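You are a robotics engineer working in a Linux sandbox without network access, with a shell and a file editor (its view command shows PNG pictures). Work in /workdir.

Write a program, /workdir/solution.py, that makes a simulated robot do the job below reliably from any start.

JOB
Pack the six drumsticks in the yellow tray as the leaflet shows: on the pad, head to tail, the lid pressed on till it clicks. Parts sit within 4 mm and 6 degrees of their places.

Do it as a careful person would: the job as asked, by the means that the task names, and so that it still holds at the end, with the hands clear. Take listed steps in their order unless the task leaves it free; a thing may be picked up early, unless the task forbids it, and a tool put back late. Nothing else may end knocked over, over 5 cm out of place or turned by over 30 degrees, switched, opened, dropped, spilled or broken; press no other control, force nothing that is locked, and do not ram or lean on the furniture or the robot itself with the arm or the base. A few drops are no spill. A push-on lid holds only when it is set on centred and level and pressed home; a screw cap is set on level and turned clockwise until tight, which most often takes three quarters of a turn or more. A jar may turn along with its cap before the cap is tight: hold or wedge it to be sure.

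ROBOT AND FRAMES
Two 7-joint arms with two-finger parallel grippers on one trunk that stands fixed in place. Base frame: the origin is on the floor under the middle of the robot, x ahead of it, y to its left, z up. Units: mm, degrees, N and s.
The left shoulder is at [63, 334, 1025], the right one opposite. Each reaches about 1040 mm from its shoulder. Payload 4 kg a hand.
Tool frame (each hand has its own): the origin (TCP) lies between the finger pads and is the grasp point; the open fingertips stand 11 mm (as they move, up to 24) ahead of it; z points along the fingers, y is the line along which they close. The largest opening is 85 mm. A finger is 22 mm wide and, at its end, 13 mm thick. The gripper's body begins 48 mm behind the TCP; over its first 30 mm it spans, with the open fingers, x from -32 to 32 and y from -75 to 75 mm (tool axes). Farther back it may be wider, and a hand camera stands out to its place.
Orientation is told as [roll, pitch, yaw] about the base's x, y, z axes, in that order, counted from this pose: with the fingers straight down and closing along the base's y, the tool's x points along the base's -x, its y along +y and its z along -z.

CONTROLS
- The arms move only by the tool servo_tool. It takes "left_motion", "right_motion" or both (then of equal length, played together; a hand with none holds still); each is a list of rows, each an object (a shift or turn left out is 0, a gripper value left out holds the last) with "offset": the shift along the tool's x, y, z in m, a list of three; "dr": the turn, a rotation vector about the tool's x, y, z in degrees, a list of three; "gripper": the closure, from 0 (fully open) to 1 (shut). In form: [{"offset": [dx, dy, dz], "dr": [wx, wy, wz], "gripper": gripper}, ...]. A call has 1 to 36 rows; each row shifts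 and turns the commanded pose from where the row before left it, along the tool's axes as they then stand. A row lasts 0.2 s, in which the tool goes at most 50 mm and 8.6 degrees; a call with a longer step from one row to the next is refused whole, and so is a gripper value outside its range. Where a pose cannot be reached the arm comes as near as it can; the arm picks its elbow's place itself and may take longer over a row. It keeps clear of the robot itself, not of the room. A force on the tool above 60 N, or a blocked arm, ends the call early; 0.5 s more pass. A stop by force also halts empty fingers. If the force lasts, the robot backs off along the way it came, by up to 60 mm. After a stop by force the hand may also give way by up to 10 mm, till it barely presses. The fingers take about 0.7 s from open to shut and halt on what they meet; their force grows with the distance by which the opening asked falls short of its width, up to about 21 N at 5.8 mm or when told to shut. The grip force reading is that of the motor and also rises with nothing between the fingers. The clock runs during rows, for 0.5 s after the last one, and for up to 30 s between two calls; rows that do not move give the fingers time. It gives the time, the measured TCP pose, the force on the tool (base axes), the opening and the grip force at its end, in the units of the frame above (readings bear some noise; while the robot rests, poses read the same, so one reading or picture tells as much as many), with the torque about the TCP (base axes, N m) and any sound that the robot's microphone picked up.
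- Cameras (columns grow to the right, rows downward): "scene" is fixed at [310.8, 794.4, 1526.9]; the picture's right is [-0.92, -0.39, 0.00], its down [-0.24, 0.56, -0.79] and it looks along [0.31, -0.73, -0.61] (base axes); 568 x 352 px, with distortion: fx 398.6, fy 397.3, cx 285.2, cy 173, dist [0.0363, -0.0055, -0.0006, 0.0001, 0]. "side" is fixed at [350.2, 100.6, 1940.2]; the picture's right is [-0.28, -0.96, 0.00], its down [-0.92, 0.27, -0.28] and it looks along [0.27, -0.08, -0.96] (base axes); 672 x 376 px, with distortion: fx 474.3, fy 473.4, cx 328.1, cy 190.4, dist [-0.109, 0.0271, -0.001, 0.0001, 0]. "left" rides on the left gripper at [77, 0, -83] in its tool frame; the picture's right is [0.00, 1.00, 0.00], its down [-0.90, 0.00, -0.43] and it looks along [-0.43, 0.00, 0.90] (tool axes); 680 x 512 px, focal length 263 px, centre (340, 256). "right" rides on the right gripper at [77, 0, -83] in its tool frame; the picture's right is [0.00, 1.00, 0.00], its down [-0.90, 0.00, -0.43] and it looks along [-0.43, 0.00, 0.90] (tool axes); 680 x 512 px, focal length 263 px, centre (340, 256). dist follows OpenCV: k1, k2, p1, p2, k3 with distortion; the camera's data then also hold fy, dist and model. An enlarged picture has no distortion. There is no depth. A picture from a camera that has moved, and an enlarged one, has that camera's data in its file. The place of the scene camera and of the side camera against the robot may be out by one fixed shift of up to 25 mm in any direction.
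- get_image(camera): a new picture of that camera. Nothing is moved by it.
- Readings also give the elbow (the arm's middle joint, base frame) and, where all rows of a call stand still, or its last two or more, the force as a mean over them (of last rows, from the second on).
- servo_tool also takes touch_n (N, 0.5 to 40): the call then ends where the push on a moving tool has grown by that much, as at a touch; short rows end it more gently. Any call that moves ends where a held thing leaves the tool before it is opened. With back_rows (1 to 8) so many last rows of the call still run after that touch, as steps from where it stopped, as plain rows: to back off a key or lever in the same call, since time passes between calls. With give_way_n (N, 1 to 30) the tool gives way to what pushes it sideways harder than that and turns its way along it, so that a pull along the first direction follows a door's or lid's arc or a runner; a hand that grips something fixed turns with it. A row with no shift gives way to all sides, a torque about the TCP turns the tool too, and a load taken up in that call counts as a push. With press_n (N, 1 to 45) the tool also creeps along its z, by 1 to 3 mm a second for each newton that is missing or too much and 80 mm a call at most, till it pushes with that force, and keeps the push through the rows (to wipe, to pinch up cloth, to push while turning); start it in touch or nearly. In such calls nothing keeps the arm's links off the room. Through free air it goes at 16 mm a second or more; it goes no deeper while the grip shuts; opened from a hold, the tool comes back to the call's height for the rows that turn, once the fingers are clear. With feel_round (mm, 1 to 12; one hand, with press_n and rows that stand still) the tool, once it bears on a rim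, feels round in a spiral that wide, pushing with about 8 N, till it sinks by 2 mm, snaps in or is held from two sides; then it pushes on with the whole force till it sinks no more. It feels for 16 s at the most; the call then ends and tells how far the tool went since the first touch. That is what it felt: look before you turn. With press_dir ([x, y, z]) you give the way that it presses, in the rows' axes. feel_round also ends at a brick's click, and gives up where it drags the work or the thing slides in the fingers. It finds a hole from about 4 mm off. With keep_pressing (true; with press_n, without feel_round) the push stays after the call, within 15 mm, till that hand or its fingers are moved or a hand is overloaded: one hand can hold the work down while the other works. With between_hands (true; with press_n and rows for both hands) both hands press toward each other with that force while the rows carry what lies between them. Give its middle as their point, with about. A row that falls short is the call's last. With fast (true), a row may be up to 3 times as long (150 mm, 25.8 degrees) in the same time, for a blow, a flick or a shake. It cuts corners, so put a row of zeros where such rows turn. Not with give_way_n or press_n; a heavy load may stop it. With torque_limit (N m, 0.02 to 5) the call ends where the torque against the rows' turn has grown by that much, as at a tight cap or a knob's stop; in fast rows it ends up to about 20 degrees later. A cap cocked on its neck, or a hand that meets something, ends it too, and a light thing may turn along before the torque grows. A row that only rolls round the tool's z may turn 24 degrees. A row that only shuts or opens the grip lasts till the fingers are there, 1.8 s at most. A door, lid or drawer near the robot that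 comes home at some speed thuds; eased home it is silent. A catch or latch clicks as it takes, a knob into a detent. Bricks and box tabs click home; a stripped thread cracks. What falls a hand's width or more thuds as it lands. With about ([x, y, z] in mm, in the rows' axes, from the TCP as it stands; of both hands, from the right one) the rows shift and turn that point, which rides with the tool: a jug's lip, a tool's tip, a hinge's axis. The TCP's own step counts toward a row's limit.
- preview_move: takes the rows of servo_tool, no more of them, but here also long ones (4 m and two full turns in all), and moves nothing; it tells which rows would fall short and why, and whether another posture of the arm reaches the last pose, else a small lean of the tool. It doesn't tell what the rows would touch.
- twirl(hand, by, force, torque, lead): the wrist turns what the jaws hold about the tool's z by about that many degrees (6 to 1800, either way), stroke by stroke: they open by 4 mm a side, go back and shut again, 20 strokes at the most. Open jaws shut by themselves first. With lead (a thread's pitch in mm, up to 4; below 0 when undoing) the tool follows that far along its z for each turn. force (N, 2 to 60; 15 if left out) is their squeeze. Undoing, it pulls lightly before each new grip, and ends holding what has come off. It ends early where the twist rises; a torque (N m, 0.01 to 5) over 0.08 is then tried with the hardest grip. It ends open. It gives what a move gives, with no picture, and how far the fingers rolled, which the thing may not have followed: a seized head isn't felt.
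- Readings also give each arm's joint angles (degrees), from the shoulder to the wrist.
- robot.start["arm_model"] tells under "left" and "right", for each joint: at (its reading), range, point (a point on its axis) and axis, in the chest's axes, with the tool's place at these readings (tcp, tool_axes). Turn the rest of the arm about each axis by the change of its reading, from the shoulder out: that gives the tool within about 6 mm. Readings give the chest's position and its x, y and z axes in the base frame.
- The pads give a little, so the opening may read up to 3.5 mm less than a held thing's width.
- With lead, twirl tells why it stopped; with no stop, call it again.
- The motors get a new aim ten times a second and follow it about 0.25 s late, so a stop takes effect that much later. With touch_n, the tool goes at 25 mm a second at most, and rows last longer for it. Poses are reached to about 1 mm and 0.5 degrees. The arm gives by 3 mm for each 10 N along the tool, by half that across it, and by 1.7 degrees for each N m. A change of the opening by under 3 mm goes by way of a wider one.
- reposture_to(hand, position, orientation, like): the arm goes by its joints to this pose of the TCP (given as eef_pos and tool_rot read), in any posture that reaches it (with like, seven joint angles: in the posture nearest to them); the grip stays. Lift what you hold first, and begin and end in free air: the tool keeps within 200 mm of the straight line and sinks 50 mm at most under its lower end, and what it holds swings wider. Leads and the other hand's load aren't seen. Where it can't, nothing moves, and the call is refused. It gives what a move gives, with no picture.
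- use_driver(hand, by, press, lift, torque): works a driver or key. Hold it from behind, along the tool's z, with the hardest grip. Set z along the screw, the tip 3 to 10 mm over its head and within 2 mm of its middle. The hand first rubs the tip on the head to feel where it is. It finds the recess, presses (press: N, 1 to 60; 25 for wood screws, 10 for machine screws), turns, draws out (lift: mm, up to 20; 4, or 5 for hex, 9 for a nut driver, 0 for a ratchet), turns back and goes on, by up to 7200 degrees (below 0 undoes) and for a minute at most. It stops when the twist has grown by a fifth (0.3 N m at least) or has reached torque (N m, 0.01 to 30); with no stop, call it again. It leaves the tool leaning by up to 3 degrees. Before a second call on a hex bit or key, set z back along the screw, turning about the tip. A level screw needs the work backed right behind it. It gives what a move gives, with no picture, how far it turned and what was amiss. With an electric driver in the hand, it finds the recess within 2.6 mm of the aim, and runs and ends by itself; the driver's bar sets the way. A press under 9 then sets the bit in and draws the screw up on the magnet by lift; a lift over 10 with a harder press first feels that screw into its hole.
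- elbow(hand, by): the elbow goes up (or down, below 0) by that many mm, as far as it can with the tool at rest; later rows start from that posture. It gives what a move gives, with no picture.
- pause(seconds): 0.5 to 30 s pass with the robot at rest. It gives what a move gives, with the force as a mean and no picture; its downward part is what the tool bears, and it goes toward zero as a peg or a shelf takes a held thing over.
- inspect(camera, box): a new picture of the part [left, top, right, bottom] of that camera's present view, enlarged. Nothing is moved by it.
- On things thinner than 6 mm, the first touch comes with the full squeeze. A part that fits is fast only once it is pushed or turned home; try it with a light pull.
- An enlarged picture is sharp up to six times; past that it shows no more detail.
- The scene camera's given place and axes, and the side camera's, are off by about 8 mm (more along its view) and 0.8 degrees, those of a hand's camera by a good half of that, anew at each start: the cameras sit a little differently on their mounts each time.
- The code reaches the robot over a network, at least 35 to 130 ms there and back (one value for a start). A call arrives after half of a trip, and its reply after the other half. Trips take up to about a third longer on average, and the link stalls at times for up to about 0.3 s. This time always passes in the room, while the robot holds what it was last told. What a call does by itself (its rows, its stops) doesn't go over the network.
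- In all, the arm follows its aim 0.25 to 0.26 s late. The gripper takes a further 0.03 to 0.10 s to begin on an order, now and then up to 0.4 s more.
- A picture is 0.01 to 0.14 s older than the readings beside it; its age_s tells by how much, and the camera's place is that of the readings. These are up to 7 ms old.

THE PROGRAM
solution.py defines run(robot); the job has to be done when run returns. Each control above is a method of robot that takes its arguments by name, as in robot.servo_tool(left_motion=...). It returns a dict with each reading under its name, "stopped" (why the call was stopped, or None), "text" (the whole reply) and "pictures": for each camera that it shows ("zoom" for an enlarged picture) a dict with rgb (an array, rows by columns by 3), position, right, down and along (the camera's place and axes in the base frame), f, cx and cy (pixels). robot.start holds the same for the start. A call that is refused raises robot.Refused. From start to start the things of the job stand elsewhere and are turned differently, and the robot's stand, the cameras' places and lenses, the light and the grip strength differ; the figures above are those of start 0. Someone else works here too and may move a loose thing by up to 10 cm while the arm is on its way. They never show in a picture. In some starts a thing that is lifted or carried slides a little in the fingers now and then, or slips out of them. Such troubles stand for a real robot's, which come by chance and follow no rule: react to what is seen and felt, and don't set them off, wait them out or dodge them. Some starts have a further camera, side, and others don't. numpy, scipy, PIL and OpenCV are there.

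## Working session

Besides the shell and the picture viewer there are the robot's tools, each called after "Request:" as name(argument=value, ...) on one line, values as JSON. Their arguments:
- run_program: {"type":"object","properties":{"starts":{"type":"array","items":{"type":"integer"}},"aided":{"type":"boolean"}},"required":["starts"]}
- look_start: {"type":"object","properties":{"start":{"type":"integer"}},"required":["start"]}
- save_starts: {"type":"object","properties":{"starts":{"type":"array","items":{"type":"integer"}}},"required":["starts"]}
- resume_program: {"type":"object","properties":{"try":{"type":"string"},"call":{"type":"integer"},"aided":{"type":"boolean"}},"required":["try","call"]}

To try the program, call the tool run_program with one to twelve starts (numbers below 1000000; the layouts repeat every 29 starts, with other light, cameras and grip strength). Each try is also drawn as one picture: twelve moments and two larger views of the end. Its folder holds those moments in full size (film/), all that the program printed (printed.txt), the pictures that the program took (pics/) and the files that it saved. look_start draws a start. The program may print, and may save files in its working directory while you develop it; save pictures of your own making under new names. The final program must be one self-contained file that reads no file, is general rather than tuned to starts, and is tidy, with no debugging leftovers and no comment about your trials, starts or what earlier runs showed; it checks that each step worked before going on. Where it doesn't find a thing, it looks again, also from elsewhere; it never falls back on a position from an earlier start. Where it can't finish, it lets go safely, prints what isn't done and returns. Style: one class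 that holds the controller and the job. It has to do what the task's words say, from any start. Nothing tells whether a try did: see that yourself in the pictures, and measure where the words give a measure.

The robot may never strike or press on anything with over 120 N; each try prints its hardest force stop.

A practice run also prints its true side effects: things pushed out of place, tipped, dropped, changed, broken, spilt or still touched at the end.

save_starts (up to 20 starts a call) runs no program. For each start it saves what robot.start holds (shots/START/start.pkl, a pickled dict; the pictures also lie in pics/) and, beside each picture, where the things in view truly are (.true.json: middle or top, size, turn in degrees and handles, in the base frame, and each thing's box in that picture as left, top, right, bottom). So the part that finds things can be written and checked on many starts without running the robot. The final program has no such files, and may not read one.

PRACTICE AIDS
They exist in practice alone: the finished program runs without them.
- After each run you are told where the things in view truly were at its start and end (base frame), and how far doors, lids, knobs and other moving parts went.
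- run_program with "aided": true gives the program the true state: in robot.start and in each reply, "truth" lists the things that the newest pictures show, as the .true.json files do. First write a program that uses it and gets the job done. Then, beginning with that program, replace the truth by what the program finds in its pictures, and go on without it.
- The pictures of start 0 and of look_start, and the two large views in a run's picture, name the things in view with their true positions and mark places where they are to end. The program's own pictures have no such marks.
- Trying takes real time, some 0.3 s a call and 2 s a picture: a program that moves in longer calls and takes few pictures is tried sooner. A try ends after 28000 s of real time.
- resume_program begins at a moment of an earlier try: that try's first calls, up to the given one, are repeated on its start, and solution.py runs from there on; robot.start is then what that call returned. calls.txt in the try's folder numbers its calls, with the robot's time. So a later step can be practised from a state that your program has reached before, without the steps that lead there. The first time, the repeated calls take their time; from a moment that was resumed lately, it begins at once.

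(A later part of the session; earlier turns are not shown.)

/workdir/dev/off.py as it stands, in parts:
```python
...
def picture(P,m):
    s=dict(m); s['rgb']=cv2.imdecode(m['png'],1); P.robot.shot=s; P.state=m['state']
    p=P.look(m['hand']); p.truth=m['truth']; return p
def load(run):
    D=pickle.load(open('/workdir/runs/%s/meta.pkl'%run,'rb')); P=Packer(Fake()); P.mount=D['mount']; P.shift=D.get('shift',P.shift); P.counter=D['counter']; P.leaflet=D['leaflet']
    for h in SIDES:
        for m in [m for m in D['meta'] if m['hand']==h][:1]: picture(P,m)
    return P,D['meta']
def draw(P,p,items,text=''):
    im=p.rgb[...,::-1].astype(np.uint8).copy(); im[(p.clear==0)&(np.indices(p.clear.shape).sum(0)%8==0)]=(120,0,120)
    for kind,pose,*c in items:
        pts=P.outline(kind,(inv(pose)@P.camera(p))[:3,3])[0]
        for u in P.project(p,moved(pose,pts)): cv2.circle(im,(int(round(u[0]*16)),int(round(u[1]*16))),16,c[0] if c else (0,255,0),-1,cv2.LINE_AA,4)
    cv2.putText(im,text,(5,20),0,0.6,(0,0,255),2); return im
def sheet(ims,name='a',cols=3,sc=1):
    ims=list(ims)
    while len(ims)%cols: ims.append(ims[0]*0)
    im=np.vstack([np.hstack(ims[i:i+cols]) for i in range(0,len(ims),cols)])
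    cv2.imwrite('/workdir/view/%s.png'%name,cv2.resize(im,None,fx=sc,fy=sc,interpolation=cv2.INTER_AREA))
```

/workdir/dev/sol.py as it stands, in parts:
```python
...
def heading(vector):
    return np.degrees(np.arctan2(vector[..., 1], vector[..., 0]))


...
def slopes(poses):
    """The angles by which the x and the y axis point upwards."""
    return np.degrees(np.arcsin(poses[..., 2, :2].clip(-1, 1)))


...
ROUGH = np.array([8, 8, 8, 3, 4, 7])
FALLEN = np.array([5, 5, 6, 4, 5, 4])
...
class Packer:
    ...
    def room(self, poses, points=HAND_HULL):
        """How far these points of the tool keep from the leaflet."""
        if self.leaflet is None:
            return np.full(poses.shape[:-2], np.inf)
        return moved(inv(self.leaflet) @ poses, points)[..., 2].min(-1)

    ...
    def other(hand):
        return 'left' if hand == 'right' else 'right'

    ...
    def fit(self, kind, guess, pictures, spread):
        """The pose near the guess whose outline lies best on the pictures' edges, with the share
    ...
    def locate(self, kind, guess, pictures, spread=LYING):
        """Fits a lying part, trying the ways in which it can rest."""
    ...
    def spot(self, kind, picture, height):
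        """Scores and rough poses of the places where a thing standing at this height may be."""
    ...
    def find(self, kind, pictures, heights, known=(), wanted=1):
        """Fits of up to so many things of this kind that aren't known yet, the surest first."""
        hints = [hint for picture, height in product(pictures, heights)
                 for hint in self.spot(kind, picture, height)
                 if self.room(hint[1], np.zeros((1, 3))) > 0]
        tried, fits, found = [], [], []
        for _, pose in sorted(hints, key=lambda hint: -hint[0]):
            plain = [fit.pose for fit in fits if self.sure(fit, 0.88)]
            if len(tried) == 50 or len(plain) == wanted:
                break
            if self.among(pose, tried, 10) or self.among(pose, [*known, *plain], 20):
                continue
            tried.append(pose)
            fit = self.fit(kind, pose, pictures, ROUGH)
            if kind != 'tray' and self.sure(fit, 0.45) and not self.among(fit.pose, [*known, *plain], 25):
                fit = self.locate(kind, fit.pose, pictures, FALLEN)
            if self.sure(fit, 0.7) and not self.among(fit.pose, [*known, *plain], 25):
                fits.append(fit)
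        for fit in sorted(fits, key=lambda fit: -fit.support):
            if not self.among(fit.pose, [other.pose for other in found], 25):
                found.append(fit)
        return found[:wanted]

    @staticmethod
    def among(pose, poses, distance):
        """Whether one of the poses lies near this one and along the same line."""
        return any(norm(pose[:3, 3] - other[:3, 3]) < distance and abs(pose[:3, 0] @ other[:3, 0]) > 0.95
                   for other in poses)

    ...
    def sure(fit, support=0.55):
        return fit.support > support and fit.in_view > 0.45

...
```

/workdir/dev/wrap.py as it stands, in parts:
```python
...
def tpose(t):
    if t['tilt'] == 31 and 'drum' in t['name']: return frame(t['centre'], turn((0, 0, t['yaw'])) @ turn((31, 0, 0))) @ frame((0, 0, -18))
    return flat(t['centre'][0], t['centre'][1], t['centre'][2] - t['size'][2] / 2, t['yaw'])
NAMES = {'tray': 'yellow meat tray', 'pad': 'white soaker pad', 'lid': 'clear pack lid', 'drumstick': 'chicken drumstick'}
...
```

```bash
cd /workdir; sed -n 860,1310p dev/sol.py
```

```text
                break
        self.packed -= set(fits)
        self.packed |= {index for index, fit in fits.items() if self.in_place(index, fit)}
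        for index, fit in fits.items():
            kind = STEPS[index].kind
            if self.sure(fit, 0.5 if index in self.packed else 0.65):
                self.loose[kind] = [pose for pose in self.loose[kind] if not self.among(pose, [fit.pose], 20)]
                if not self.among(fit.pose, self.places(kind), 15):
                    self.loose[kind].append(fit.pose)
        return bool(pictures)

    def in_place(self, index, fit):
        step = STEPS[index]
        return self.sure(fit, 0.5) and near(self.tray @ step.place, fit.pose, *PARTS[step.kind].tolerance)

    # ---------------------------------------------------------------------------- planning

    def open_steps(self, kind):
        return [index for index, step in enumerate(STEPS) if step.kind == kind and index not in self.packed]

    def things(self, but=None):
        """The kinds and poses of the tray and of all parts but one."""
        return [('tray', self.tray), *(('drumstick', pose) for pose in self.places('drumstick')),
                *((kind, pose) for kind in PARTS for pose in self.loose[kind] if pose is not but)]

    def relief(self, things):
        """A function that gives the height of these things, or of the counter, at points."""
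        def cells(points):
            return tuple(np.moveaxis((points[..., :2] / 2 + (0, 450)).clip(0, 899).astype(int), -1, 0))

        points = np.vstack([moved(pose, SURFACES[kind]) for kind, pose in things])
        heights = np.full((900, 900), self.counter)
        np.maximum.at(heights, cells(points), points[:, 2])
        heights = cv2.dilate(heights, np.ones((3, 3)))
        return lambda points: heights[cells(points)]

    def overlaps(self, kind, pose, relief, share=0.1):
        """Whether, seen from above, more than this share of a part lies over the relief's things."""
        return (relief(moved(pose, SURFACES[kind])) > self.counter).mean() > share

    def over_tray(self, kind, pose):
        return self.overlaps(kind, pose, self.relief([('tray', self.tray)]), 0.05)

    @staticmethod
    def headroom(tools, opening, relief):
        """How much higher the tool must be for its fingers to clear the relief."""
        across = np.outer((1, -1), opening / 2 + np.array([1, 5, 9])).ravel()
        points = moved(tools, box((-9, -3, 3, 9), across, fingertip(opening) - np.array([0, 10, 20])))
        return (relief(points) - points[..., 2]).max(-1).clip(0)

    @staticmethod
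    def grasps(kind):
        """The tool's poses in a part's frame that hold it, and what each costs."""
        part = PARTS[kind]
        choices = [(*hold, flip, pitch, roll) for hold in part.holds
                   for flip, pitch, roll in box((0, 180), part.pitches, part.rolls)]
        holds, (flip, pitch, roll) = np.array(choices)[:, :3], np.array(choices)[:, 3:].T
        axes = pointing(flip, np.c_[roll, pitch])
        uphill = np.clip(20 * axes[:, 2, :1], -6, 6) * axes[..., 0]
        positions = holds + uphill - (fingertip(part.width) - part.bite) * axes[..., 2]
        costs = norm(holds - part.holds[0], axis=1) / 2
        if kind == 'drumstick':
            # The camera sees it best from over its head, unless the head then hides the knob.
            costs += np.where(flip, 4, 3 * np.maximum(-pitch - 10, 0))
        return frame(positions, axes), costs

    def options(self, kind, pose, targets, extra=0):
        """The best ways in which one hand can carry a part from this pose to one of the targets."""
        grasps, costs = self.grasps(kind)
        jobs = []
        for hand, target, way in product(SIDES, targets, (0,) if kind == 'drumstick' else (0, 180)):
            target = target @ flat(0, 0, 0, way)
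            stops = np.array([raised(end, height) @ grasps for end in (pose, target) for height in (0, LIFT)])
            pitch, roll = np.moveaxis(slopes(stops), -1, 0)
            totals = (costs + extra + (np.abs(pitch) + np.abs(roll) + 0.15 * roll ** 2).mean(0)
                      + self.effort(hand, stops).max(0) + 4 * (hand in self.parked))
            jobs += [Job(kind, hand, pose, grasps[best], target, totals[best])
                     for best in np.argsort(totals)[:4] if np.isfinite(totals[best])]
        return jobs

    def least_cost(self, kind, pose, target):
        return min([job.cost for job in self.options(kind, pose, [target])], default=np.inf)

    def jobs(self, kind, pose, targets, as_it_lies=False):
        """The options for a part, counting what lies beside it and the grasps that failed before.
        A drumstick may be carried as it lies, gripped as if it lay flat."""
        shape = self.laid_flat(pose) if as_it_lies else pose
        part, tools, tilt = PARTS[kind], shape @ self.grasps(kind)[0], inv(shape) @ pose
        relief = self.relief(self.things(but=pose))
        lift = np.maximum(*(self.headroom(tools, opening, relief) for opening in (part.width, part.opening)))
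        extra = 2 * lift + 100 * (lift > part.spare + 1)
        for miss in self.misses:
            extra += 60 * ((norm(tools[:, :3, 3] - miss[:3, 3], axis=1) < 12) & (tools[:, :3, 2] @ miss[:3, 2] > 0.99))
        return [replace(job, pose=pose, grasp=inv(tilt) @ job.grasp, target=job.target @ tilt)
                for job in self.options(kind, shape, targets, extra)]

    def lies_flat(self, pose):
        return abs(slopes(pose)[0]) < 5 and self.upright(pose)[2, 3] < self.counter + TRAY_FLOOR + 5

    def free_rests(self, kind, pose=None):
        """The places outside the tray where a part can be put down the right way up."""
        rests = list(self.rests[kind])
        if kind == 'drumstick':
            if pose is not None and self.lies_flat(pose):
                rests.append(self.laid_flat(pose))
            rests += [rest @ flat(0, 0, 0, 180) for rest in rests]
        relief = self.relief(self.things(but=pose))
        return [rest for rest in rests if not self.overlaps(kind, rest, relief, 0.01)
                and (pose is None or not near(rest, pose, 15, 15))]

    def set_aside(self, kind, pose, rests=None):
        """The options for putting a part down at a rest: righted, or else as it lies."""
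        rests = rests or self.free_rests(kind, pose)
        jobs = self.jobs(kind, pose, rests)
        if kind == 'drumstick' and norm(slopes(pose)) > 8:
            jobs += [replace(job, cost=job.cost + 2 * RELAY) for job in self.jobs(kind, pose, rests, True)]
        return jobs

    def slides(self, pose, target):
        """The options for sliding the pad, with the fingertips standing apart along its length."""
        target = min((target @ flat(0, 0, 0, way) for way in (0, 180)), key=lambda end: norm(gap(pose, end)))
        jobs = []
        for hand, yaw, lean in product(SIDES, (90, -90), range(-20, 21, 5)):
            grasp = frame(PAD[2] * UP, pointing(yaw, (lean, 0))) @ frame((0, 0, -fingertip(STRADDLE)))
            cost = abs(lean) + self.effort(hand, target @ grasp) + 4 * (hand in self.parked)
            jobs.append(Job('pad', hand, pose, grasp, target, cost, inv(self.tray) @ target, True))
        return jobs

    def routes_in(self, kind, pose, target):
        """The options for getting a part to the target: at once, or by way of a rest, as a
        drumstick must go that lies rolled or out of easy reach."""
        jobs, rolled = [], kind == 'drumstick' and abs(slopes(pose)[1]) > 15
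        if not rolled:
            jobs = [replace(job, place=inv(self.tray) @ job.target) for job in self.jobs(kind, pose, [target])]
        if all(job.cost > RELAY for job in jobs):
            for rest in self.free_rests(kind, pose):
                onward = RELAY + min(self.least_cost(kind, rest, target), 200 if rolled else np.inf)
                jobs += [replace(job, cost=job.cost + onward) for job in self.set_aside(kind, pose, [rest])]
        return jobs

    def choose(self, index):
        """The next job: clearing what is in the step's way, else the easiest for the step that
        also leaves easy parts for the steps after it."""
        step = STEPS[index]
        target, poses = self.tray @ step.place, self.loose[step.kind]
        strays = [(kind, pose) for kind in PARTS for pose in self.loose[kind] if self.over_tray(kind, pose)]
        for kind, pose in sorted(strays, key=lambda stray: -stray[1][2, 3]):
            if kind != step.kind or kind == 'lid' or kind == 'drumstick' and not self.lies_flat(pose):
                return self.best(self.set_aside(kind, pose))
            if kind == 'pad' and pose[2, 3] < self.counter + TRAY_FLOOR + 3 and norm(slopes(pose)) < 7:
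                return self.best(self.slides(pose, target))
        slot = self.relief([(step.kind, target)])
        in_the_way = [pose for kind, pose in strays if self.overlaps(kind, pose, slot)]
        if len(in_the_way) > 1:
            return self.best(self.set_aside(step.kind, max(in_the_way, key=lambda pose: norm(gap(pose, target)))))
        later = [self.tray @ STEPS[other].place for other in self.open_steps(step.kind) if other != index]
        table = np.reshape([min(self.least_cost(step.kind, self.level(pose), place), 2 * RELAY)
                            for pose in poses for place in later], (len(poses), len(later)))
        jobs = []
        for row, pose in enumerate(poses):
            if not in_the_way or pose is in_the_way[0]:
                others = np.delete(table, row, axis=0)
                ahead = others[linear_sum_assignment(others)].sum()
                jobs += [replace(job, cost=job.cost + ahead) for job in self.routes_in(step.kind, pose, target)]
        return self.best(jobs)

    def best(self, jobs):
        """The cheapest job that the arm can follow, if need be after easing its posture."""
        jobs = sorted((job for job in jobs if np.isfinite(job.cost)), key=lambda job: job.cost)
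        for job in jobs[:6]:
            if self.rehearse(job):
                return job
        for hand in SIDES:
            self.park(hand)
        return next((job for job in jobs[:30] if self.rehearse(job)), None)

    def rehearse(self, job):
        """Asks the arm whether it can follow the whole job from its present posture."""
        hand = job.hand
        self.make_way(hand)
        start, take, give = self.tool(hand), job.pose @ job.grasp, job.target @ job.grasp
        over = raised(take, LIFT)
        fetch = self.route(hand, start, self.roll(hand), over, None)
        carry = self.route(hand, over, self.posture(hand, over).roll, raised(give, LIFT),
                           Record(kind=job.kind, held=inv(job.grasp)))
        return self.can_follow(hand, [*fetch[::-5][::-1], take, over, *carry[::-4][::-1], give])

    def reach_for(self, job, pose):
        """The tool's pose for taking a part: the job's grasp, or higher where things lie beside it."""
        part, tool = PARTS[job.kind], pose @ job.grasp
        lift = self.headroom(tool, part.width, self.relief(self.things(but=pose)))
        return raised(tool, min(lift, part.spare))

    def aim(self, job):
        """The tool's pose for letting go: the part level in its place, or as level as the arm
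        allows, and no higher than the fingers need."""
        size = PARTS[job.kind].size
        target = job.target if job.place is None else self.tray @ job.place
        tilts = box(np.arange(-6, 7, 1.5), np.arange(-15, 16, 1.5), (0,))
        lifts = np.abs(np.radians(tilts[:, :2])) @ (size[1] / 2, size[0] / 2) + 0.5
        tools = target @ frame(np.outer(lifts, UP), turn(tilts)) @ inv(self.load.held)
        excess = np.maximum(self.strain(job.hand, raised(tools, CLOSE)) - 1.1, 0) * 30
        tool = tools[np.argmin(lifts + 10 * (excess + np.maximum(4 - self.room(tools), 0)))]
        drop = self.headroom(tool, self.opening(job.hand) + 2, self.relief(self.things()))
        return frame(drop * (UP + DRIFT * (job.kind == 'drumstick') * target[:3, 0])) @ tool

    def over(self, hand, tool):
        """The pose LIFT over a tool pose, leant outwards a little if the arm is too short for it."""
        outwards = np.cross(unit((tool[:3, 3] - SHOULDER * (1, SIDES[hand], 1)) * (1, 1, 0)), UP)
        poses = frame(tool[:3, 3] + LIFT * UP, turn(np.outer(np.arange(9), outwards)) @ tool[:3, :3])
        return poses[np.argmin(np.maximum(self.posture(hand, poses).span, 728))]

    # ---------------------------------------------------------------------------- handling

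    def withdraw(self, hand):
        self.glide(hand, self.over(hand, self.tool(hand)))

    def pick(self, job):
        """Takes the part and lifts it. False if it wasn't there or couldn't be gripped."""
        hand, kind, part = job.hand, job.kind, PARTS[job.kind]
        self.grip(hand, part.opening)
        if not self.travel(hand, self.over(hand, job.pose @ job.grasp)):
            self.misses.append(job.pose @ job.grasp)
            self.park(hand)
            return False
        pose = self.refind(kind, job.pose, self.look(hand))
        if pose is None or not near(pose, job.pose, 12, 10):
            return False
        tool = self.reach_for(job, pose)
        if self.glide(hand, raised(tool, 30), touch_n=5):
            self.settle(hand, tool)
        pose = self.refind(kind, pose, self.look(hand))
        if pose is not None and near(self.tool(hand), self.reach_for(job, pose), 4, 7):
            self.grip(hand, part.width - SQUEEZE)
            if self.fills_fingers(hand, kind):
                self.loose[kind] = [other for other in self.loose[kind] if other is not pose]
                self.load = Record(kind=kind, held=inv(self.tool(hand)) @ pose)
                job.pose = pose
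                self.note_rest(kind, pose)
            else:
                self.grip(hand, part.opening)
        if self.load is None:
            self.misses.append(tool)
        self.withdraw(hand)
        return self.load is not None

    def note_rest(self, kind, pose):
        """Keeps the place from which a part is taken, if parts can be put down there again."""
        rest = self.laid_flat(pose) if kind == 'drumstick' else self.level(pose)
        fit = self.lies_flat(pose) if kind == 'drumstick' else not self.rests[kind]
        if fit and not self.among(rest, self.rests[kind], 20):
            self.rests[kind].append(rest)

    def fills_fingers(self, hand, kind):
        return abs(self.opening(hand) - PARTS[kind].width) < SQUEEZE - 3.5

    def holding(self, hand):
        """Whether the part is still in the fingers; if not, notes where it was lost."""
        if self.load and self.opening(hand) < PARTS[self.load.kind].width - SQUEEZE + 2:
            self.lost_at, self.load = (self.tool(hand) @ self.load.held)[:3, 3], None
        return self.load is not None

    def check_load(self, job, seek=False):
        """Measures, in one picture, how the part sits in the fingers and where the tray is."""
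        hand, kind = job.hand, job.kind
        if not self.holding(hand):
            return False
        picture = self.look(hand)
        fit = self.refit(kind, self.tool(hand) @ self.load.held, [picture], HELD)
        if not self.sure(fit, 0.5):
            return False
        self.load.held = inv(self.tool(hand)) @ fit.pose
        self.cover(picture, moved(fit.pose, self.outline(kind, (inv(fit.pose) @ self.camera(picture))[:3, 3])[0]))
        return job.place is None or self.track_tray(picture, seek)

    def lower(self, job):
        """Brings the part down to where it is let go, aiming anew on the way."""
        hand = job.hand
        if not self.glide(hand, raised(self.aim(job), 40), touch_n=5):
            return False
        for height in (CLOSE,) if job.kind == 'lid' else (CLOSE, 0):
            for _ in range(3):
                free = self.settle(hand, raised(self.aim(job), height), touch=3)
                if not self.check_load(job):
                    return False
                goal = raised(self.aim(job), height)
                if not near(self.tool(hand), goal, 5, 6) or height and not free:
                    return False
                if not free or near(self.tool(hand), goal, 1.2, 1.5):
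                    break
        return True

    def press(self, job):
        """Sets the lid on the tray and presses it till it clicks."""
        hand, seat = job.hand, self.aim(job)
        self.clicked = False
        self.glide(hand, raised(seat, -5), stride=2, touch_n=4)
        if not self.holding(hand) or not near(self.tool(hand), seat, 4):
            return False
        still = {f'{hand}_motion': [{}] * 8, 'press_dir': (-self.tool(hand)[2, :3]).tolist()}
        for force in (22, 30, 38):
            if not self.clicked:
                self.call('servo_tool', press_n=force, **still)
        self.call('servo_tool', press_n=1, **still)
        return self.clicked

    def let_go(self, hand):
        """Opens the fingers and lifts the hand; gives the pose in which the part was left."""
        pose = self.tool(hand) @ self.load.held
        self.grip(hand, self.opening(hand) + 9)
        self.load = None
        self.withdraw(hand)
        return pose

    def deliver(self, job):
        """Puts the held part in its place in the tray. False if it slipped out or doesn't go in."""
        hand = job.hand
        for _ in range(3):
            if not self.holding(hand):
                break
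            self.travel(hand, self.over(hand, self.aim(job)))
            if self.check_load(job, seek=True) and near(self.tool(hand), raised(self.aim(job), LIFT), 15, 15):
                if self.lower(job) and (job.kind != 'lid' or self.press(job)):
                    self.let_go(hand)
                    return True
                self.withdraw(hand)
        return False

    def set_down(self, job):
        """Sets what the hand still holds down at the job's target, going by touch."""
        hand = job.hand
        if self.holding(hand):
            self.travel(hand, self.over(hand, self.aim(job)))
        self.check_load(job)
        if self.holding(hand):
            tool = self.aim(job)
            if self.glide(hand, raised(tool, CLOSE), touch_n=4):
                self.glide(hand, raised(tool, -8), stride=2, touch_n=2.5)
        if self.holding(hand):
            pose = self.let_go(hand)
            self.refind(job.kind, self.laid_flat(pose) if job.kind == 'drumstick' else pose, self.look(hand))

    def put_back(self, job):
        """Sets down a part that doesn't go in: where it came from, at a rest or, if the arm
        reaches none of these, right under the hand."""
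        hand = job.hand
        if not self.holding(hand):
            return
        below = self.level(self.tool(hand) @ self.load.held)
        below[2, 3] = self.counter
        for target in (job.pose, *self.free_rests(job.kind), below):
            back = replace(job, target=target, place=None)
            give = self.aim(back)
            way = self.route(hand, self.tool(hand), self.roll(hand), self.over(hand, give), self.load)
            if self.room(give) > 0 and self.can_follow(hand, [*way[::-2][::-1], give]):
                break
        self.set_down(back)

    def slide(self, job):
        """Slides the pad, which lies too flat in the tray to be gripped, home under the fingertips."""
        hand = job.hand
        self.grip(hand, STRADDLE)
        if not self.travel(hand, self.over(hand, self.level(job.pose) @ job.grasp)):
            self.park(hand)
            return
        picture = self.look(hand)
        pose = self.refind('pad', job.pose, picture)
        if pose is None or not near(pose, job.pose, 12, 10) or not self.track_tray(picture):
            return
        tool = self.level(pose) @ job.grasp
        if self.settle(hand, raised(tool, 8)):
            self.glide(hand, raised(tool, -5), stride=1, touch_n=1.5)
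            goal = self.tray @ job.place @ inv(self.level(pose)) @ self.tool(hand)
            goal[2, 3] = self.tool(hand)[2, 3]
            if near(self.tool(hand), tool, 5):
                self.glide(hand, goal, stride=1, press_n=1)
                self.loose['pad'] = []
        self.withdraw(hand)

    # ----------------------------------------------------------------------------- the job

    def missing(self, kind):
        return len(self.loose[kind]) < len(self.open_steps(kind))

    def carry_out(self, job, index):
        """Does one job and looks at what came of it."""
        self.job, self.lost_at = job, None
        if job.sliding:
            self.begun = max(self.begun, index + 1)
            self.slide(job)
        elif self.pick(job):
            if job.place is None:
                self.set_down(job)
            else:
                self.begun = max(self.begun, index + 1)
                if self.deliver(job) and job.kind == 'lid':
                    self.packed.add(index)
                    return
                self.put_back(job)
        if self.lost_at is not None and self.missing(job.kind):
            self.seek(job.hand, job.kind, self.lost_at)
        touched = [job.pose[:3, 3], self.tool(job.hand)[:3, 3]] + [self.lost_at] * (self.lost_at is not None)
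        covered = any(self.over_tray('lid', lid) for lid in self.loose['lid'])
        if not covered and min(norm((point - self.tray[:3, 3])[:2]) for point in touched) < 220:
            if not self.review(job.hand):
                self.survey(job.kind)
                self.review(job.hand)

    def pack(self):
        """Works through the leaflet's steps; returns what stood in the way, or None."""
        if not self.get_bearings():
            return 'the tray or the leaflet could not be measured'
        hand, searches, tries = 'right', 0, 0
        while len(self.packed) < len(STEPS):
            index = min(set(range(len(STEPS))) - self.packed)
            kind = STEPS[index].kind
            if tries == 45:
                return 'too many tries failed'
            job = None if self.missing(kind) and searches < 2 else self.choose(index)
            if job:
                hand, searches, tries = job.hand, 0, tries + 1
                self.carry_out(job, index)
                continue
            if searches == 5:
                return f'a {kind} is missing or out of reach'
            if searches % 2:
                self.survey(kind)
            else:
                self.review(hand)
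                self.seek(hand, kind, self.tray[:3, 3])
            searches += 1
        return None

    def run(self):
        try:
            trouble = self.pack()
        except self.robot.Refused as refusal:
            trouble = f'a move was refused ({refusal})'
        if self.load:
            self.put_back(self.job)
        for hand in sorted(SIDES, key=self.opening):
            self.park(hand)
        if trouble:
            left = [STEPS[index].kind for index in range(len(STEPS)) if index not in self.packed]
            print(f'Not finished: {trouble}. Still to do: {", ".join(left)}.')
        else:
            print('Six drumsticks are packed on the pad and the lid has clicked.')


def run(robot):
    Packer(robot).run()
```

```bash
cd /workdir; cat dev/wrap.py; echo ------; cat dev/e2.py; echo -----; cat dev/t21.py; echo ----; cat dev/off.py; cat dev/lg.sh
```

```text
# ===== development wrapper =====
import pickle, time
np.set_printoptions(suppress=True, precision=1, linewidth=200)
INJECT = 0
FOOL = 0
MAXINJ = 5
def tpose(t):
    if t['tilt'] == 31 and 'drum' in t['name']: return frame(t['centre'], turn((0, 0, t['yaw'])) @ turn((31, 0, 0))) @ frame((0, 0, -18))
    return flat(t['centre'][0], t['centre'][1], t['centre'][2] - t['size'][2] / 2, t['yaw'])
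NAMES = {'tray': 'yellow meat tray', 'pad': 'white soaker pad', 'lid': 'clear pack lid', 'drumstick': 'chicken drumstick'}
class Spy:
    def __init__(s, r): s._r = r; s.last = None
    def __getattr__(s, n): return getattr(s._r, n)
    def get_image(s, **k): s.last = s._r.get_image(**k); return s.last
class Dev(Packer):
    def __init__(self, robot):
        super().__init__(Spy(robot)); self.meta = []; self.t0 = time.time(); self.injected = 0; self.final = []; self.dice = np.random.default_rng(int(robot.start['pictures']['left']['rgb'].sum()))
    def log(self, *a): print('%5.0f' % self.state['time'], *a, flush=True)
    def look(self, hand):
        p = super().look(hand); o = self.robot.last; s = o['pictures'][hand]
        p.n = len(self.meta); p.truth = o.get('truth')
        m = {k: v for k, v in s.items() if k != 'rgb'}
        m.update(png=cv2.imencode('.png', s['rgb'])[1], hand=hand, truth=p.truth, mount=self.mount[hand], tray=self.tray, counter=self.counter,
                 state={k: v for k, v in self.state.items() if k.startswith(hand) or k == 'time'}, caller=__import__('sys')._getframe(1).f_code.co_name,
                 load=None if self.load is None else dict(vars(self.load)))
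        self.meta.append(m); return p
    def dump(self): pickle.dump(dict(meta=self.meta, shift=self.shift, mount=self.mount, leaflet=self.leaflet, counter=self.counter), open('meta.pkl', 'wb'))
    def travel(self, hand, goal):
        ok = super().travel(hand, goal)
        if not ok: self.log('TRAVEL failed', hand, goal[:3, 3], gap(self.tool(hand), goal), self.state[hand + '_joint angles'], (self.state['stopped'] or '')[:90])
        return ok
    def call(self, control, **k):
        o = super().call(control, **k)
        if control == 'reposture_to': self.log('reposture', k['hand'], o[k['hand'] + '_joint angles'])
        if o.get('heard'): self.log('HEARD', o['heard'])
        return o
    def calibrate(self, hand):
        ok = super().calibrate(hand); self.log('calib', hand, ok, gap(np.eye(4), self.mount[hand]).round(2).tolist(), self.tray[:3, 3], round(heading(self.tray[:, 0]), 1)); return ok
    def find_leaflet(self, pictures):
        ok = super().find_leaflet(pictures); L = self.leaflet
        if not ok: self.log('no leaflet')
        else:
            n, p = L[:3, 2], L[:3, 3]
            self.log('leaflet foot x %.1f slope %.3f dy %.3f' % (p[0] - (n[2] * (840 - p[2])) / n[0], -n[2] / n[0], -n[1] / n[0]))
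        return ok
    def take_stock(self, kind, pictures, **k):
        super().take_stock(kind, pictures, **k)
        self.log('  stock #%d' % pictures[0].n, kind, len(self.loose[kind]), 'of', len(self.open_steps(kind)), *[p[:3, 3].round() for p in self.loose[kind]])
    def true(self, kind, pose):
        c = [(tpose(t), t['tilt']) for t in (self.robot.last.get('truth') or []) if t['name'] == NAMES[kind]]
        if kind != 'drumstick': c += [(T @ flat(0, 0, 0, 180), t) for T, t in c]
        if not c: return None
        T, self.tilt = min(c, key=lambda T: norm(gap(T[0], pose))); return T
    def terr(self, kind, pose):
        T = self.true(kind, pose); return '' if T is None else 'true-err %s tilt %d' % (gap(T, pose), self.tilt)
    def choose(self, index):
        j = super().choose(index)
        if j is None: self.log('== step', index, 'NO JOB')
        else:
            y, l = yaw_and_lean(j.grasp); self.log('== step', index, j.kind, j.hand, 'at', j.pose[:3, 3].round(), 'slopes', slopes(j.pose).round(), 'flip %d lean %s cost %.0f' % (round(y), l.round(), j.cost), 'ASIDE %s' % j.target[:3, 3].round() if j.place is None else 'SLIDE' if j.sliding else '')
        return j
    def rehearse(self, job):
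        ok = super().rehearse(job)
        if not ok: self.log('  rehearsal failed', job.hand, '%.0f' % job.cost)
        return ok
    def refit(self, kind, guess, pictures, spread, others=()):
        f = super().refit(kind, guess, pictures, spread, others); fr = __import__('sys')._getframe(1); c = fr.f_code.co_name
        if c == 'locate': c = fr.f_back.f_code.co_name
        if c == 'review': self.seen.append('(%.2f %s)' % (f.support, ' '.join('%.1f' % v for v in gap(guess, f.pose)[[0, 1, 2, 3, 5]])))
        elif c != 'take_stock' and (c != 'find' or f.support > 0.6): self.log('    #%d %s %s sup %.2f view %.2f moved %s %s' % (pictures[-1].n, c, kind, f.support, f.in_view, gap(guess, f.pose), self.terr(kind, f.pose)))
        return f
    def review(self, hand):
        self.seen = []; ok = super().review(hand); self.log('  review #%d' % (len(self.meta) - 1), sorted(self.packed), *self.seen[-max(self.begun - 1, 1):])
        T = self.true('tray', self.tray)
        if T is not None:
            self.final = ['(%s%s)' % (' '.join('%.1f' % v for v in gap(T @ s.place, self.true(s.kind, T @ s.place))[[0, 1, 2, 5]]), ' TILT %d' % self.tilt if self.tilt > 2 else '') for s in STEPS[:min(self.begun, 7)] if self.true(s.kind, T @ s.place) is not None]
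            self.log('  truly', *self.final)
        return ok
    def seek(self, hand, kind, point): self.log('SEEK', kind, point.round()); super().seek(hand, kind, point)
    def pick(self, job):
        ok = super().pick(job); self.log('  pick', ok, 'w', self.opening(job.hand), self.state[job.hand + '_grip_force']); return ok
    def let_go(self, hand):
        self.log('  let go', gap(self.tray, self.tool(hand) @ self.load.held)[:3], 'J', self.state[hand + '_joint angles']); return super().let_go(hand)
    def deliver(self, job):
        ok = super().deliver(job)
        if not ok: self.log('  PLACE failed')
        return ok
    def lower(self, job):
        ok = super().lower(job)
        if not ok: self.log('  LOWER failed')
        return ok
    def carry_out(self, job, index):
        if self.dice.random() < FOOL and job.place is not None and not job.sliding:
            a = self.dice.uniform(0, 6.28); r = self.dice.uniform(20, 70); d = np.array([np.cos(a), np.sin(a), 0]) * r
            real = self.tray; self.tray = frame(d) @ real @ flat(0, 0, 0, self.dice.uniform(-15, 15)); self.log('  FOOLED tray', gap(real, self.tray))
        super().carry_out(job, index)
    def survey(self, kind): self.log('SURVEY'); super().survey(kind)
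    def follow(self, hand, poses, **k):
        if self.load and not k and self.injected < MAXINJ and __import__('sys')._getframe(1).f_code.co_name == 'travel' and self.dice.random() < INJECT:
            self.injected += 1; n = min(max(2, int(len(poses) * self.dice.random() ** 0.5) + 2), len(poses), 36)
            rows = self.rows(self.tool(hand), poses)[:n]; rows[max(n - 2, 0)]['gripper'] = 0.15
            self.call('servo_tool', **{hand + '_motion': rows}); self.log('  INJECTED slip', self.load.kind, n, 'of', len(poses), self.tool(hand)[:3, 3].round())
            self.grip(hand, PARTS[self.load.kind].width - SQUEEZE); self.state['stopped'] = 'injected'; return False
        ok = super().follow(hand, poses, **k)
        if not ok: self.log('  STOP', self.state['stopped'][:75], self.tool(hand)[:3, 3] - poses[-1][:3, 3], self.state[hand + '_ft_force'])
        return ok
def run(robot):
    import io, contextlib, traceback
    d = Dev(robot); buf = io.StringIO()
    try:
        with contextlib.redirect_stdout(buf): d.run()
    except Exception: buf.write(traceback.format_exc())
    d.dump(); open('log.txt', 'w').write(buf.getvalue())
    L = buf.getvalue().split('\n')
    n = lambda k: sum(k in l for l in L)
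    print(' '.join('%s %d' % (k, n(k)) for k in ('== step', 'left the tool', 'INJECTED', 'FOOLED', 'SLIDE', 'ASIDE', 'SEEK', 'SURVEY', 'pick False', 'failed') if n(k)), '|', L[-2][:80], "real %.0f" % (time.time() - d.t0))
------

class Exp(Dev):
    def restore(self, run, n):
        D = pickle.load(open('/workdir/runs/%s/meta.pkl' % run, 'rb'))
        self.mount, self.shift, self.leaflet, self.counter = D['mount'], D['shift'], D['leaflet'], D['counter']
        self.tray = D['meta'][n]['tray']; self.parked.add('right')
    def run(self):
        self.restore('014_start1', 26); h = 'left'
        self.grip(h, 76); pose = self.tray @ flat(0, -6, 6, 0)
        g = min((frame((0, 0, 3 + fingertip(76)), pointing(y, (0, 0))) for y in (90, -90)), key=lambda g: abs(self.posture(h, pose @ g).roll))
        for k, (dx, dy, dyaw, f) in enumerate([(0, 0, 0, 2), (3, 0, 0, 2), (-2, 2, 0, 1), (0, 0, 1.5, 2), (0, 0, 0, 4), (3, -3, 0, 6), (0,0,0,2)]):
            self.travel(h, raised(self.level(pose) @ g, 70)); p = self.look(h)
            self.track_tray(p); pose = self.locate('pad', pose, [p]).pose
            T = self.true('tray', self.tray); self.log('NOW pad', gap(T @ STEPS[0].place, self.true('pad', pose)), 'est', gap(self.tray @ STEPS[0].place, pose), 'tray', T[:2, 3], heading(T[:, 0]))
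            tool = self.level(pose) @ g
            self.glide(h, raised(tool, 8), touch_n=4); self.settle(h, raised(tool, 6))
            self.glide(h, raised(tool, -5), stride=1, touch_n=1.5)
            self.log(' touch at', gap(tool, self.tool(h)), self.state[h + '_ft_force'])
            goal = self.tray @ flat(dx, dy, 0, dyaw) @ inv(flat(*pose[:2, 3], self.counter, heading(pose[:, 0]))) @ self.tool(h)
            self.call('servo_tool', left_motion=[{}] * 4, press_n=f); self.log(' pressed', gap(tool, self.tool(h)), self.state[h + '_ft_force'])
            goal[2, 3] = self.tool(h)[2, 3]
            self.glide(h, goal, stride=1.5, press_n=f); self.log(' want', (dx, dy, dyaw, f), 'left', gap(goal, self.tool(h)), self.state[h + '_ft_force'])
            self.glide(h, raised(self.tool(h), 20))
Dev = Exp
-----
import sys,glob,os
exec(open('off.py').read())
for run in sorted(os.path.basename(d) for a in sys.argv[1:] for d in glob.glob('../runs/%s_*'%a)):
    P,meta=load(run); P.tray=meta[20]['tray']; pics=[picture(P,m) for m in meta[:6]]; out=[]
    for k in PARTS:
        t=time.time(); P.take_stock(k,pics); G=[tpose(t) for p in pics for t in p.truth if t['name']==NAMES[k]]
        out.append('%s %d err %.1f %.0fs'%(k,len(P.loose[k]),max([min(norm((g-q)[:3,3]) for g in G) for q in P.loose[k]],default=-1),time.time()-t))
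    print(run,*out,flush=True)
----
exec(open('/workdir/dev/sol.py').read()); exec(open('/workdir/dev/wrap.py').read())
class Fake:
    start={}
    def get_image(s,camera): return {'pictures':{camera:s.shot}}
def old_picture(P,s):
    h=s['hand']; P.robot.shot=s; e=Rotation.from_matrix(s['tool'][:3,:3]@DOWN).as_euler('xyz',degrees=True)
    P.state={h+'_eef_pos':s['tool'][:3,3],h+'_tool_rot':e,h+'_gripper_width':s.get('width',85)}
    p=P.look(h); p.truth=s.get('truth'); return p
def picture(P,m):
    s=dict(m); s['rgb']=cv2.imdecode(m['png'],1); P.robot.shot=s; P.state=m['state']
    p=P.look(m['hand']); p.truth=m['truth']; return p
def load(run):
    D=pickle.load(open('/workdir/runs/%s/meta.pkl'%run,'rb')); P=Packer(Fake()); P.mount=D['mount']; P.shift=D.get('shift',P.shift); P.counter=D['counter']; P.leaflet=D['leaflet']
    for h in SIDES:
        for m in [m for m in D['meta'] if m['hand']==h][:1]: picture(P,m)
    return P,D['meta']
def draw(P,p,items,text=''):
    im=p.rgb[...,::-1].astype(np.uint8).copy(); im[(p.clear==0)&(np.indices(p.clear.shape).sum(0)%8==0)]=(120,0,120)
    for kind,pose,*c in items:
        pts=P.outline(kind,(inv(pose)@P.camera(p))[:3,3])[0]
        for u in P.project(p,moved(pose,pts)): cv2.circle(im,(int(round(u[0]*16)),int(round(u[1]*16))),16,c[0] if c else (0,255,0),-1,cv2.LINE_AA,4)
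    cv2.putText(im,text,(5,20),0,0.6,(0,0,255),2); return im
def sheet(ims,name='a',cols=3,sc=1):
    ims=list(ims)
    while len(ims)%cols: ims.append(ims[0]*0)
    im=np.vstack([np.hstack(ims[i:i+cols]) for i in range(0,len(ims),cols)])
    cv2.imwrite('/workdir/view/%s.png'%name,cv2.resize(im,None,fx=sc,fy=sc,interpolation=cv2.INTER_AREA))
# lg.sh run from to
awk -v a=${2:-0} -v b=${3:-9999} '$1>=a && $1<=b' /workdir/runs/$1/log.txt | grep -v -e track_tray -e check_load -e refind -e ' find ' -e 'let go' -e calib -e leaflet -e rehearsal -e 'stock #0 ' | sed -e 's/STOP stopped in row [0-9]* ([a-z]* hand): /STOP /' -e 's/the force on the tool changed by as much as *w*/touch/' -e 's/\.0\b//g' -e 's/  */ /g' -e 's/\. / /g' -e 's/\.\]/]/g' -e 's/TRAVEL failed\(.\{24\}\).*/TRAVEL failed\1/' | cut -c1-${4:-130}
```

```bash
cd /workdir/dev; cat > t22.py <<'EOF'
import sys
exec(open('off.py').read())
P,meta=load('014_start5'); P.tray=meta[20]['tray']; pics=[picture(P,m) for m in meta[:6]]
G=[tpose(t) for p in pics for t in p.truth if t['name']==NAMES['pad']]; print('true',G[0][:3,3],heading(G[0][:,0]))
hints=[(s,q,i) for i,p in enumerate(pics) for s,q in P.spot('pad',p,P.counter+8) if P.room(q,np.zeros((1,3)))>0]
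hints.sort(key=lambda h:-h[0]); print(len(hints))
tried=[];items=[]
for s,q,i in hints:
    if P.among(q,tried,10): continue
    tried.append(q)
    if len(tried)>50: break
    f=P.fit('pad',q,pics,ROUGH); f2=f
    if P.sure(f,0.45): f2=P.locate('pad',f.pose,pics,FALLEN)
    if f2.support>0.55 or len(tried)<6: print(len(tried),'%.2f'%s,i,q[:3,3],'fit %.2f %.2f view %.2f'%(f.support,f2.support,f2.in_view),f2.pose[:3,3],slopes(f2.pose),'err %.0f'%norm((f2.pose-G[0])[:3,3]))
    if f2.support>0.7: items.append(('pad',f2.pose))
sheet([draw(P,p,items,str(i)) for i,p in enumerate(pics)],cols=3,sc=0.8)
EOF
python3 t22.py
```

```text
true [557.  325.  857.5] -89.99999999999999
263
1 0.84 3 [555. 333. 847.] fit 0.80 0.80 view 1.00 [559.5 325.8 855.4] [ 0.9 -0.9] err 3
2 0.47 4 [441. 165. 847.] fit 0.25 0.25 view 0.83 [446.8 169.8 832.9] [-5.3  4.9] err 192
3 0.44 2 [477.   9. 847.] fit 0.48 0.47 view 0.88 [476.1   8.  859.7] [1.6 0.3] err 327
4 0.43 0 [468. 123. 847.] fit 0.27 0.27 view 0.89 [464.1 116.5 844.4] [-2.1 -1.2] err 229
5 0.42 1 [480. 276. 847.] fit 0.33 0.33 view 0.84 [476.3 274.5 844. ] [3.4 5.8] err 96
7 0.42 1 [360. 315. 847.] fit 0.59 0.59 view 0.41 [333.5 320.1 859.2] [ 1.2 -1.1] err 224
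25 0.36 0 [432. 732. 847.] fit 0.66 0.72 view 0.76 [445.3 708.  900.2] [-6.1  0.9] err 401
47 0.32 0 [360. 438. 847.] fit 0.80 0.81 view 0.47 [333.3 438.2 858.1] [-0.3 -0. ] err 251
```

View /workdir/view/a.png

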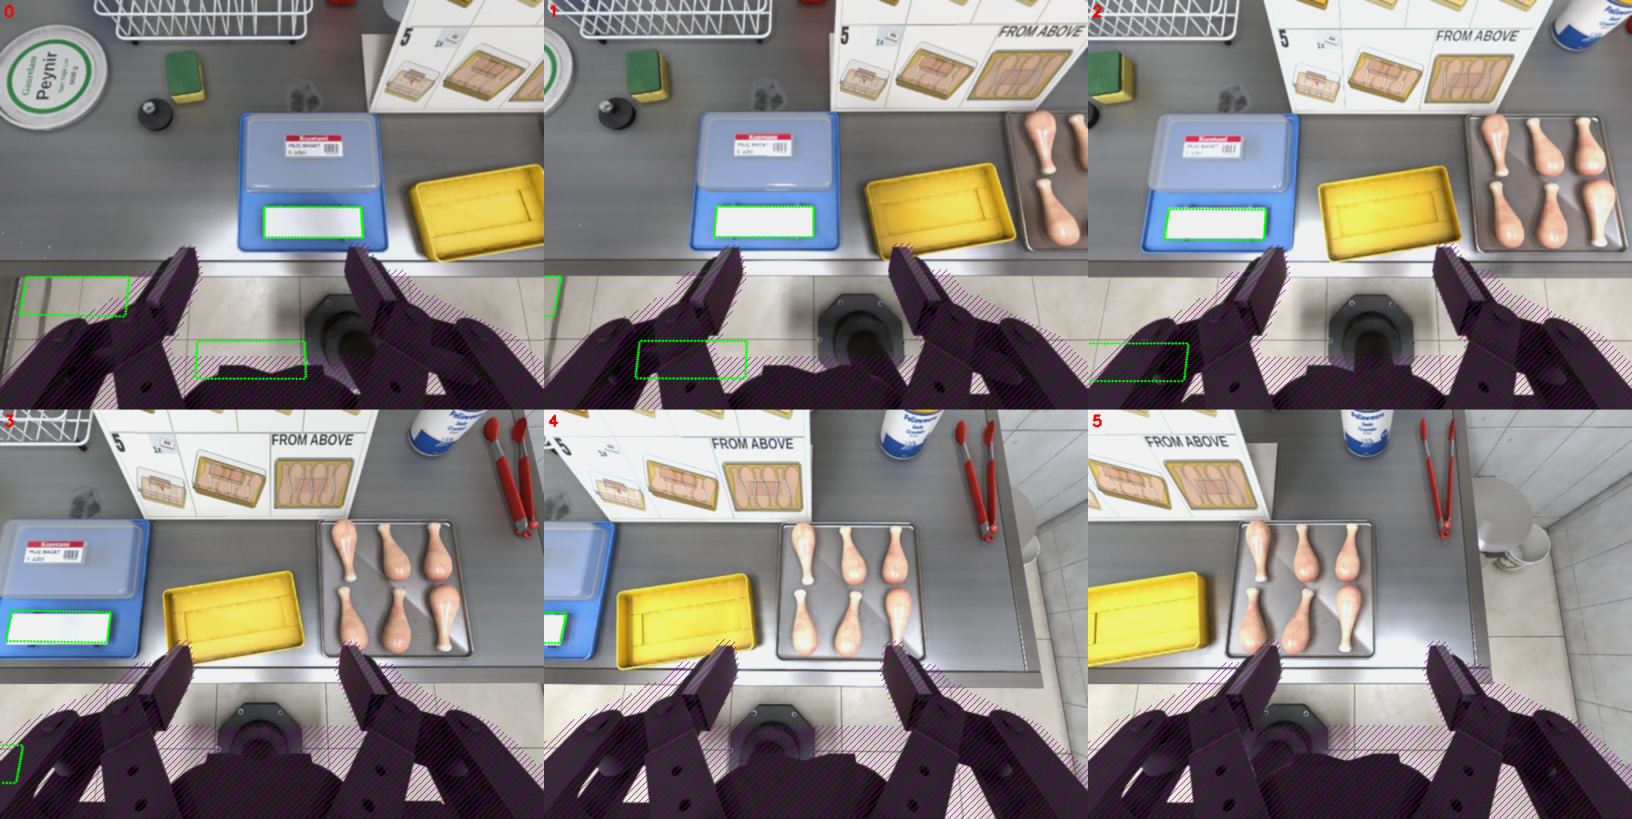

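```bash
cd /workdir/dev; python3 - <<'EOF'
s=open('sol.py').read()
old=s[s.index("        tried, fits, found = [], [], []"):s.index("    @staticmethod\n    def among")]
new='''        tried, fits, found = [], [], []
        for score, pose in sorted(hints, key=lambda hint: -hint[0]):
            plain = [fit.pose for fit in fits if fit.merit > 0.95]
            if len(tried) == 50 or len(plain) == wanted:
                break
            if self.among(pose, tried, 10) or self.among(pose, [*known, *plain], 20):
                continue
            tried.append(pose)
            fit = self.fit(kind, pose, pictures, ROUGH)
            if kind != 'tray' and self.sure(fit, 0.45) and not self.among(fit.pose, [*known, *plain], 25):
                fit = self.locate(kind, fit.pose, pictures, FALLEN)
            if self.sure(fit, 0.7) and not self.among(fit.pose, [*known, *plain], 25):
                fit.merit = fit.support * min(fit.in_view / 0.8, 1) + score / 4
                fits.append(fit)
        for fit in sorted(fits, key=lambda fit: -fit.merit):
            if not self.among(fit.pose, [other.pose for other in found], 25):
                found.append(fit)
        return found[:wanted]

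'''
s=s.replace(old,new); open('sol.py','w').write(s)
EOF
(python3 t21.py 014 > /tmp/a.txt &  python3 t21.py 016 013 > /tmp/b.txt; wait); cat /tmp/a.txt /tmp/b.txt; ls ../runs | tail -40
```

```text
014_start0 pad 1 err 1.1 3s drumstick 6 err 1.5 13s lid 1 err 1.6 11s
014_start1 pad 1 err 0.8 3s drumstick 6 err 1.4 11s lid 1 err 2.2 15s
014_start16 pad 1 err 1.9 2s drumstick 6 err 4.1 21s lid 1 err 1.9 8s
014_start2 pad 1 err 1.1 3s drumstick 6 err 2.6 9s lid 1 err 2.0 10s
014_start23 pad 1 err 0.8 2s drumstick 6 err 1.6 11s lid 1 err 1.8 10s
014_start3 pad 1 err 1.6 3s drumstick 6 err 2.3 11s lid 1 err 1.0 8s
014_start5 pad 1 err 3.4 4s drumstick 6 err 1.8 23s lid 1 err 3.6 12s
014_start9 pad 1 err 1.1 2s drumstick 6 err 3.6 13s lid 1 err 1.7 9s
013_start0 pad 1 err 1011.8 33s drumstick 6 err 1.6 21s lid 0 err -1.0 5s
016_start10 pad 1 err 2.0 2s drumstick 6 err 2.6 24s lid 1 err 0.9 7s
016_start13 pad 1 err 1.9 3s drumstick 6 err 2.6 18s lid 1 err 2.1 9s
016_start28 pad 1 err 2.0 3s drumstick 6 err 2.8 14s lid 1 err 1.0 10s
016_start6 pad 1 err 1.3 2s drumstick 6 err 1.4 11s lid 1 err 2.1 8s
016_start7 pad 1 err 2.0 2s drumstick 6 err 2.3 12s lid 1 err 3.4 10s
016_start8 pad 1 err 1.8 2s drumstick 6 err 1.8 23s lid 1 err 2.0 5s
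003_start0
004_start0
005_start0
006_start0
007_start0
008_start0
008_start4
009_start0
010_start0
011_start0
011_start2
011_start23
011_start9
012_start0
012_start2
012_start4
012_start9
013_start0
014_start0
014_start1
014_start16
014_start2
014_start23
014_start3
014_start5
014_start9
015_start1
016_start10
016_start13
016_start28
016_start6
016_start7
016_start8
```

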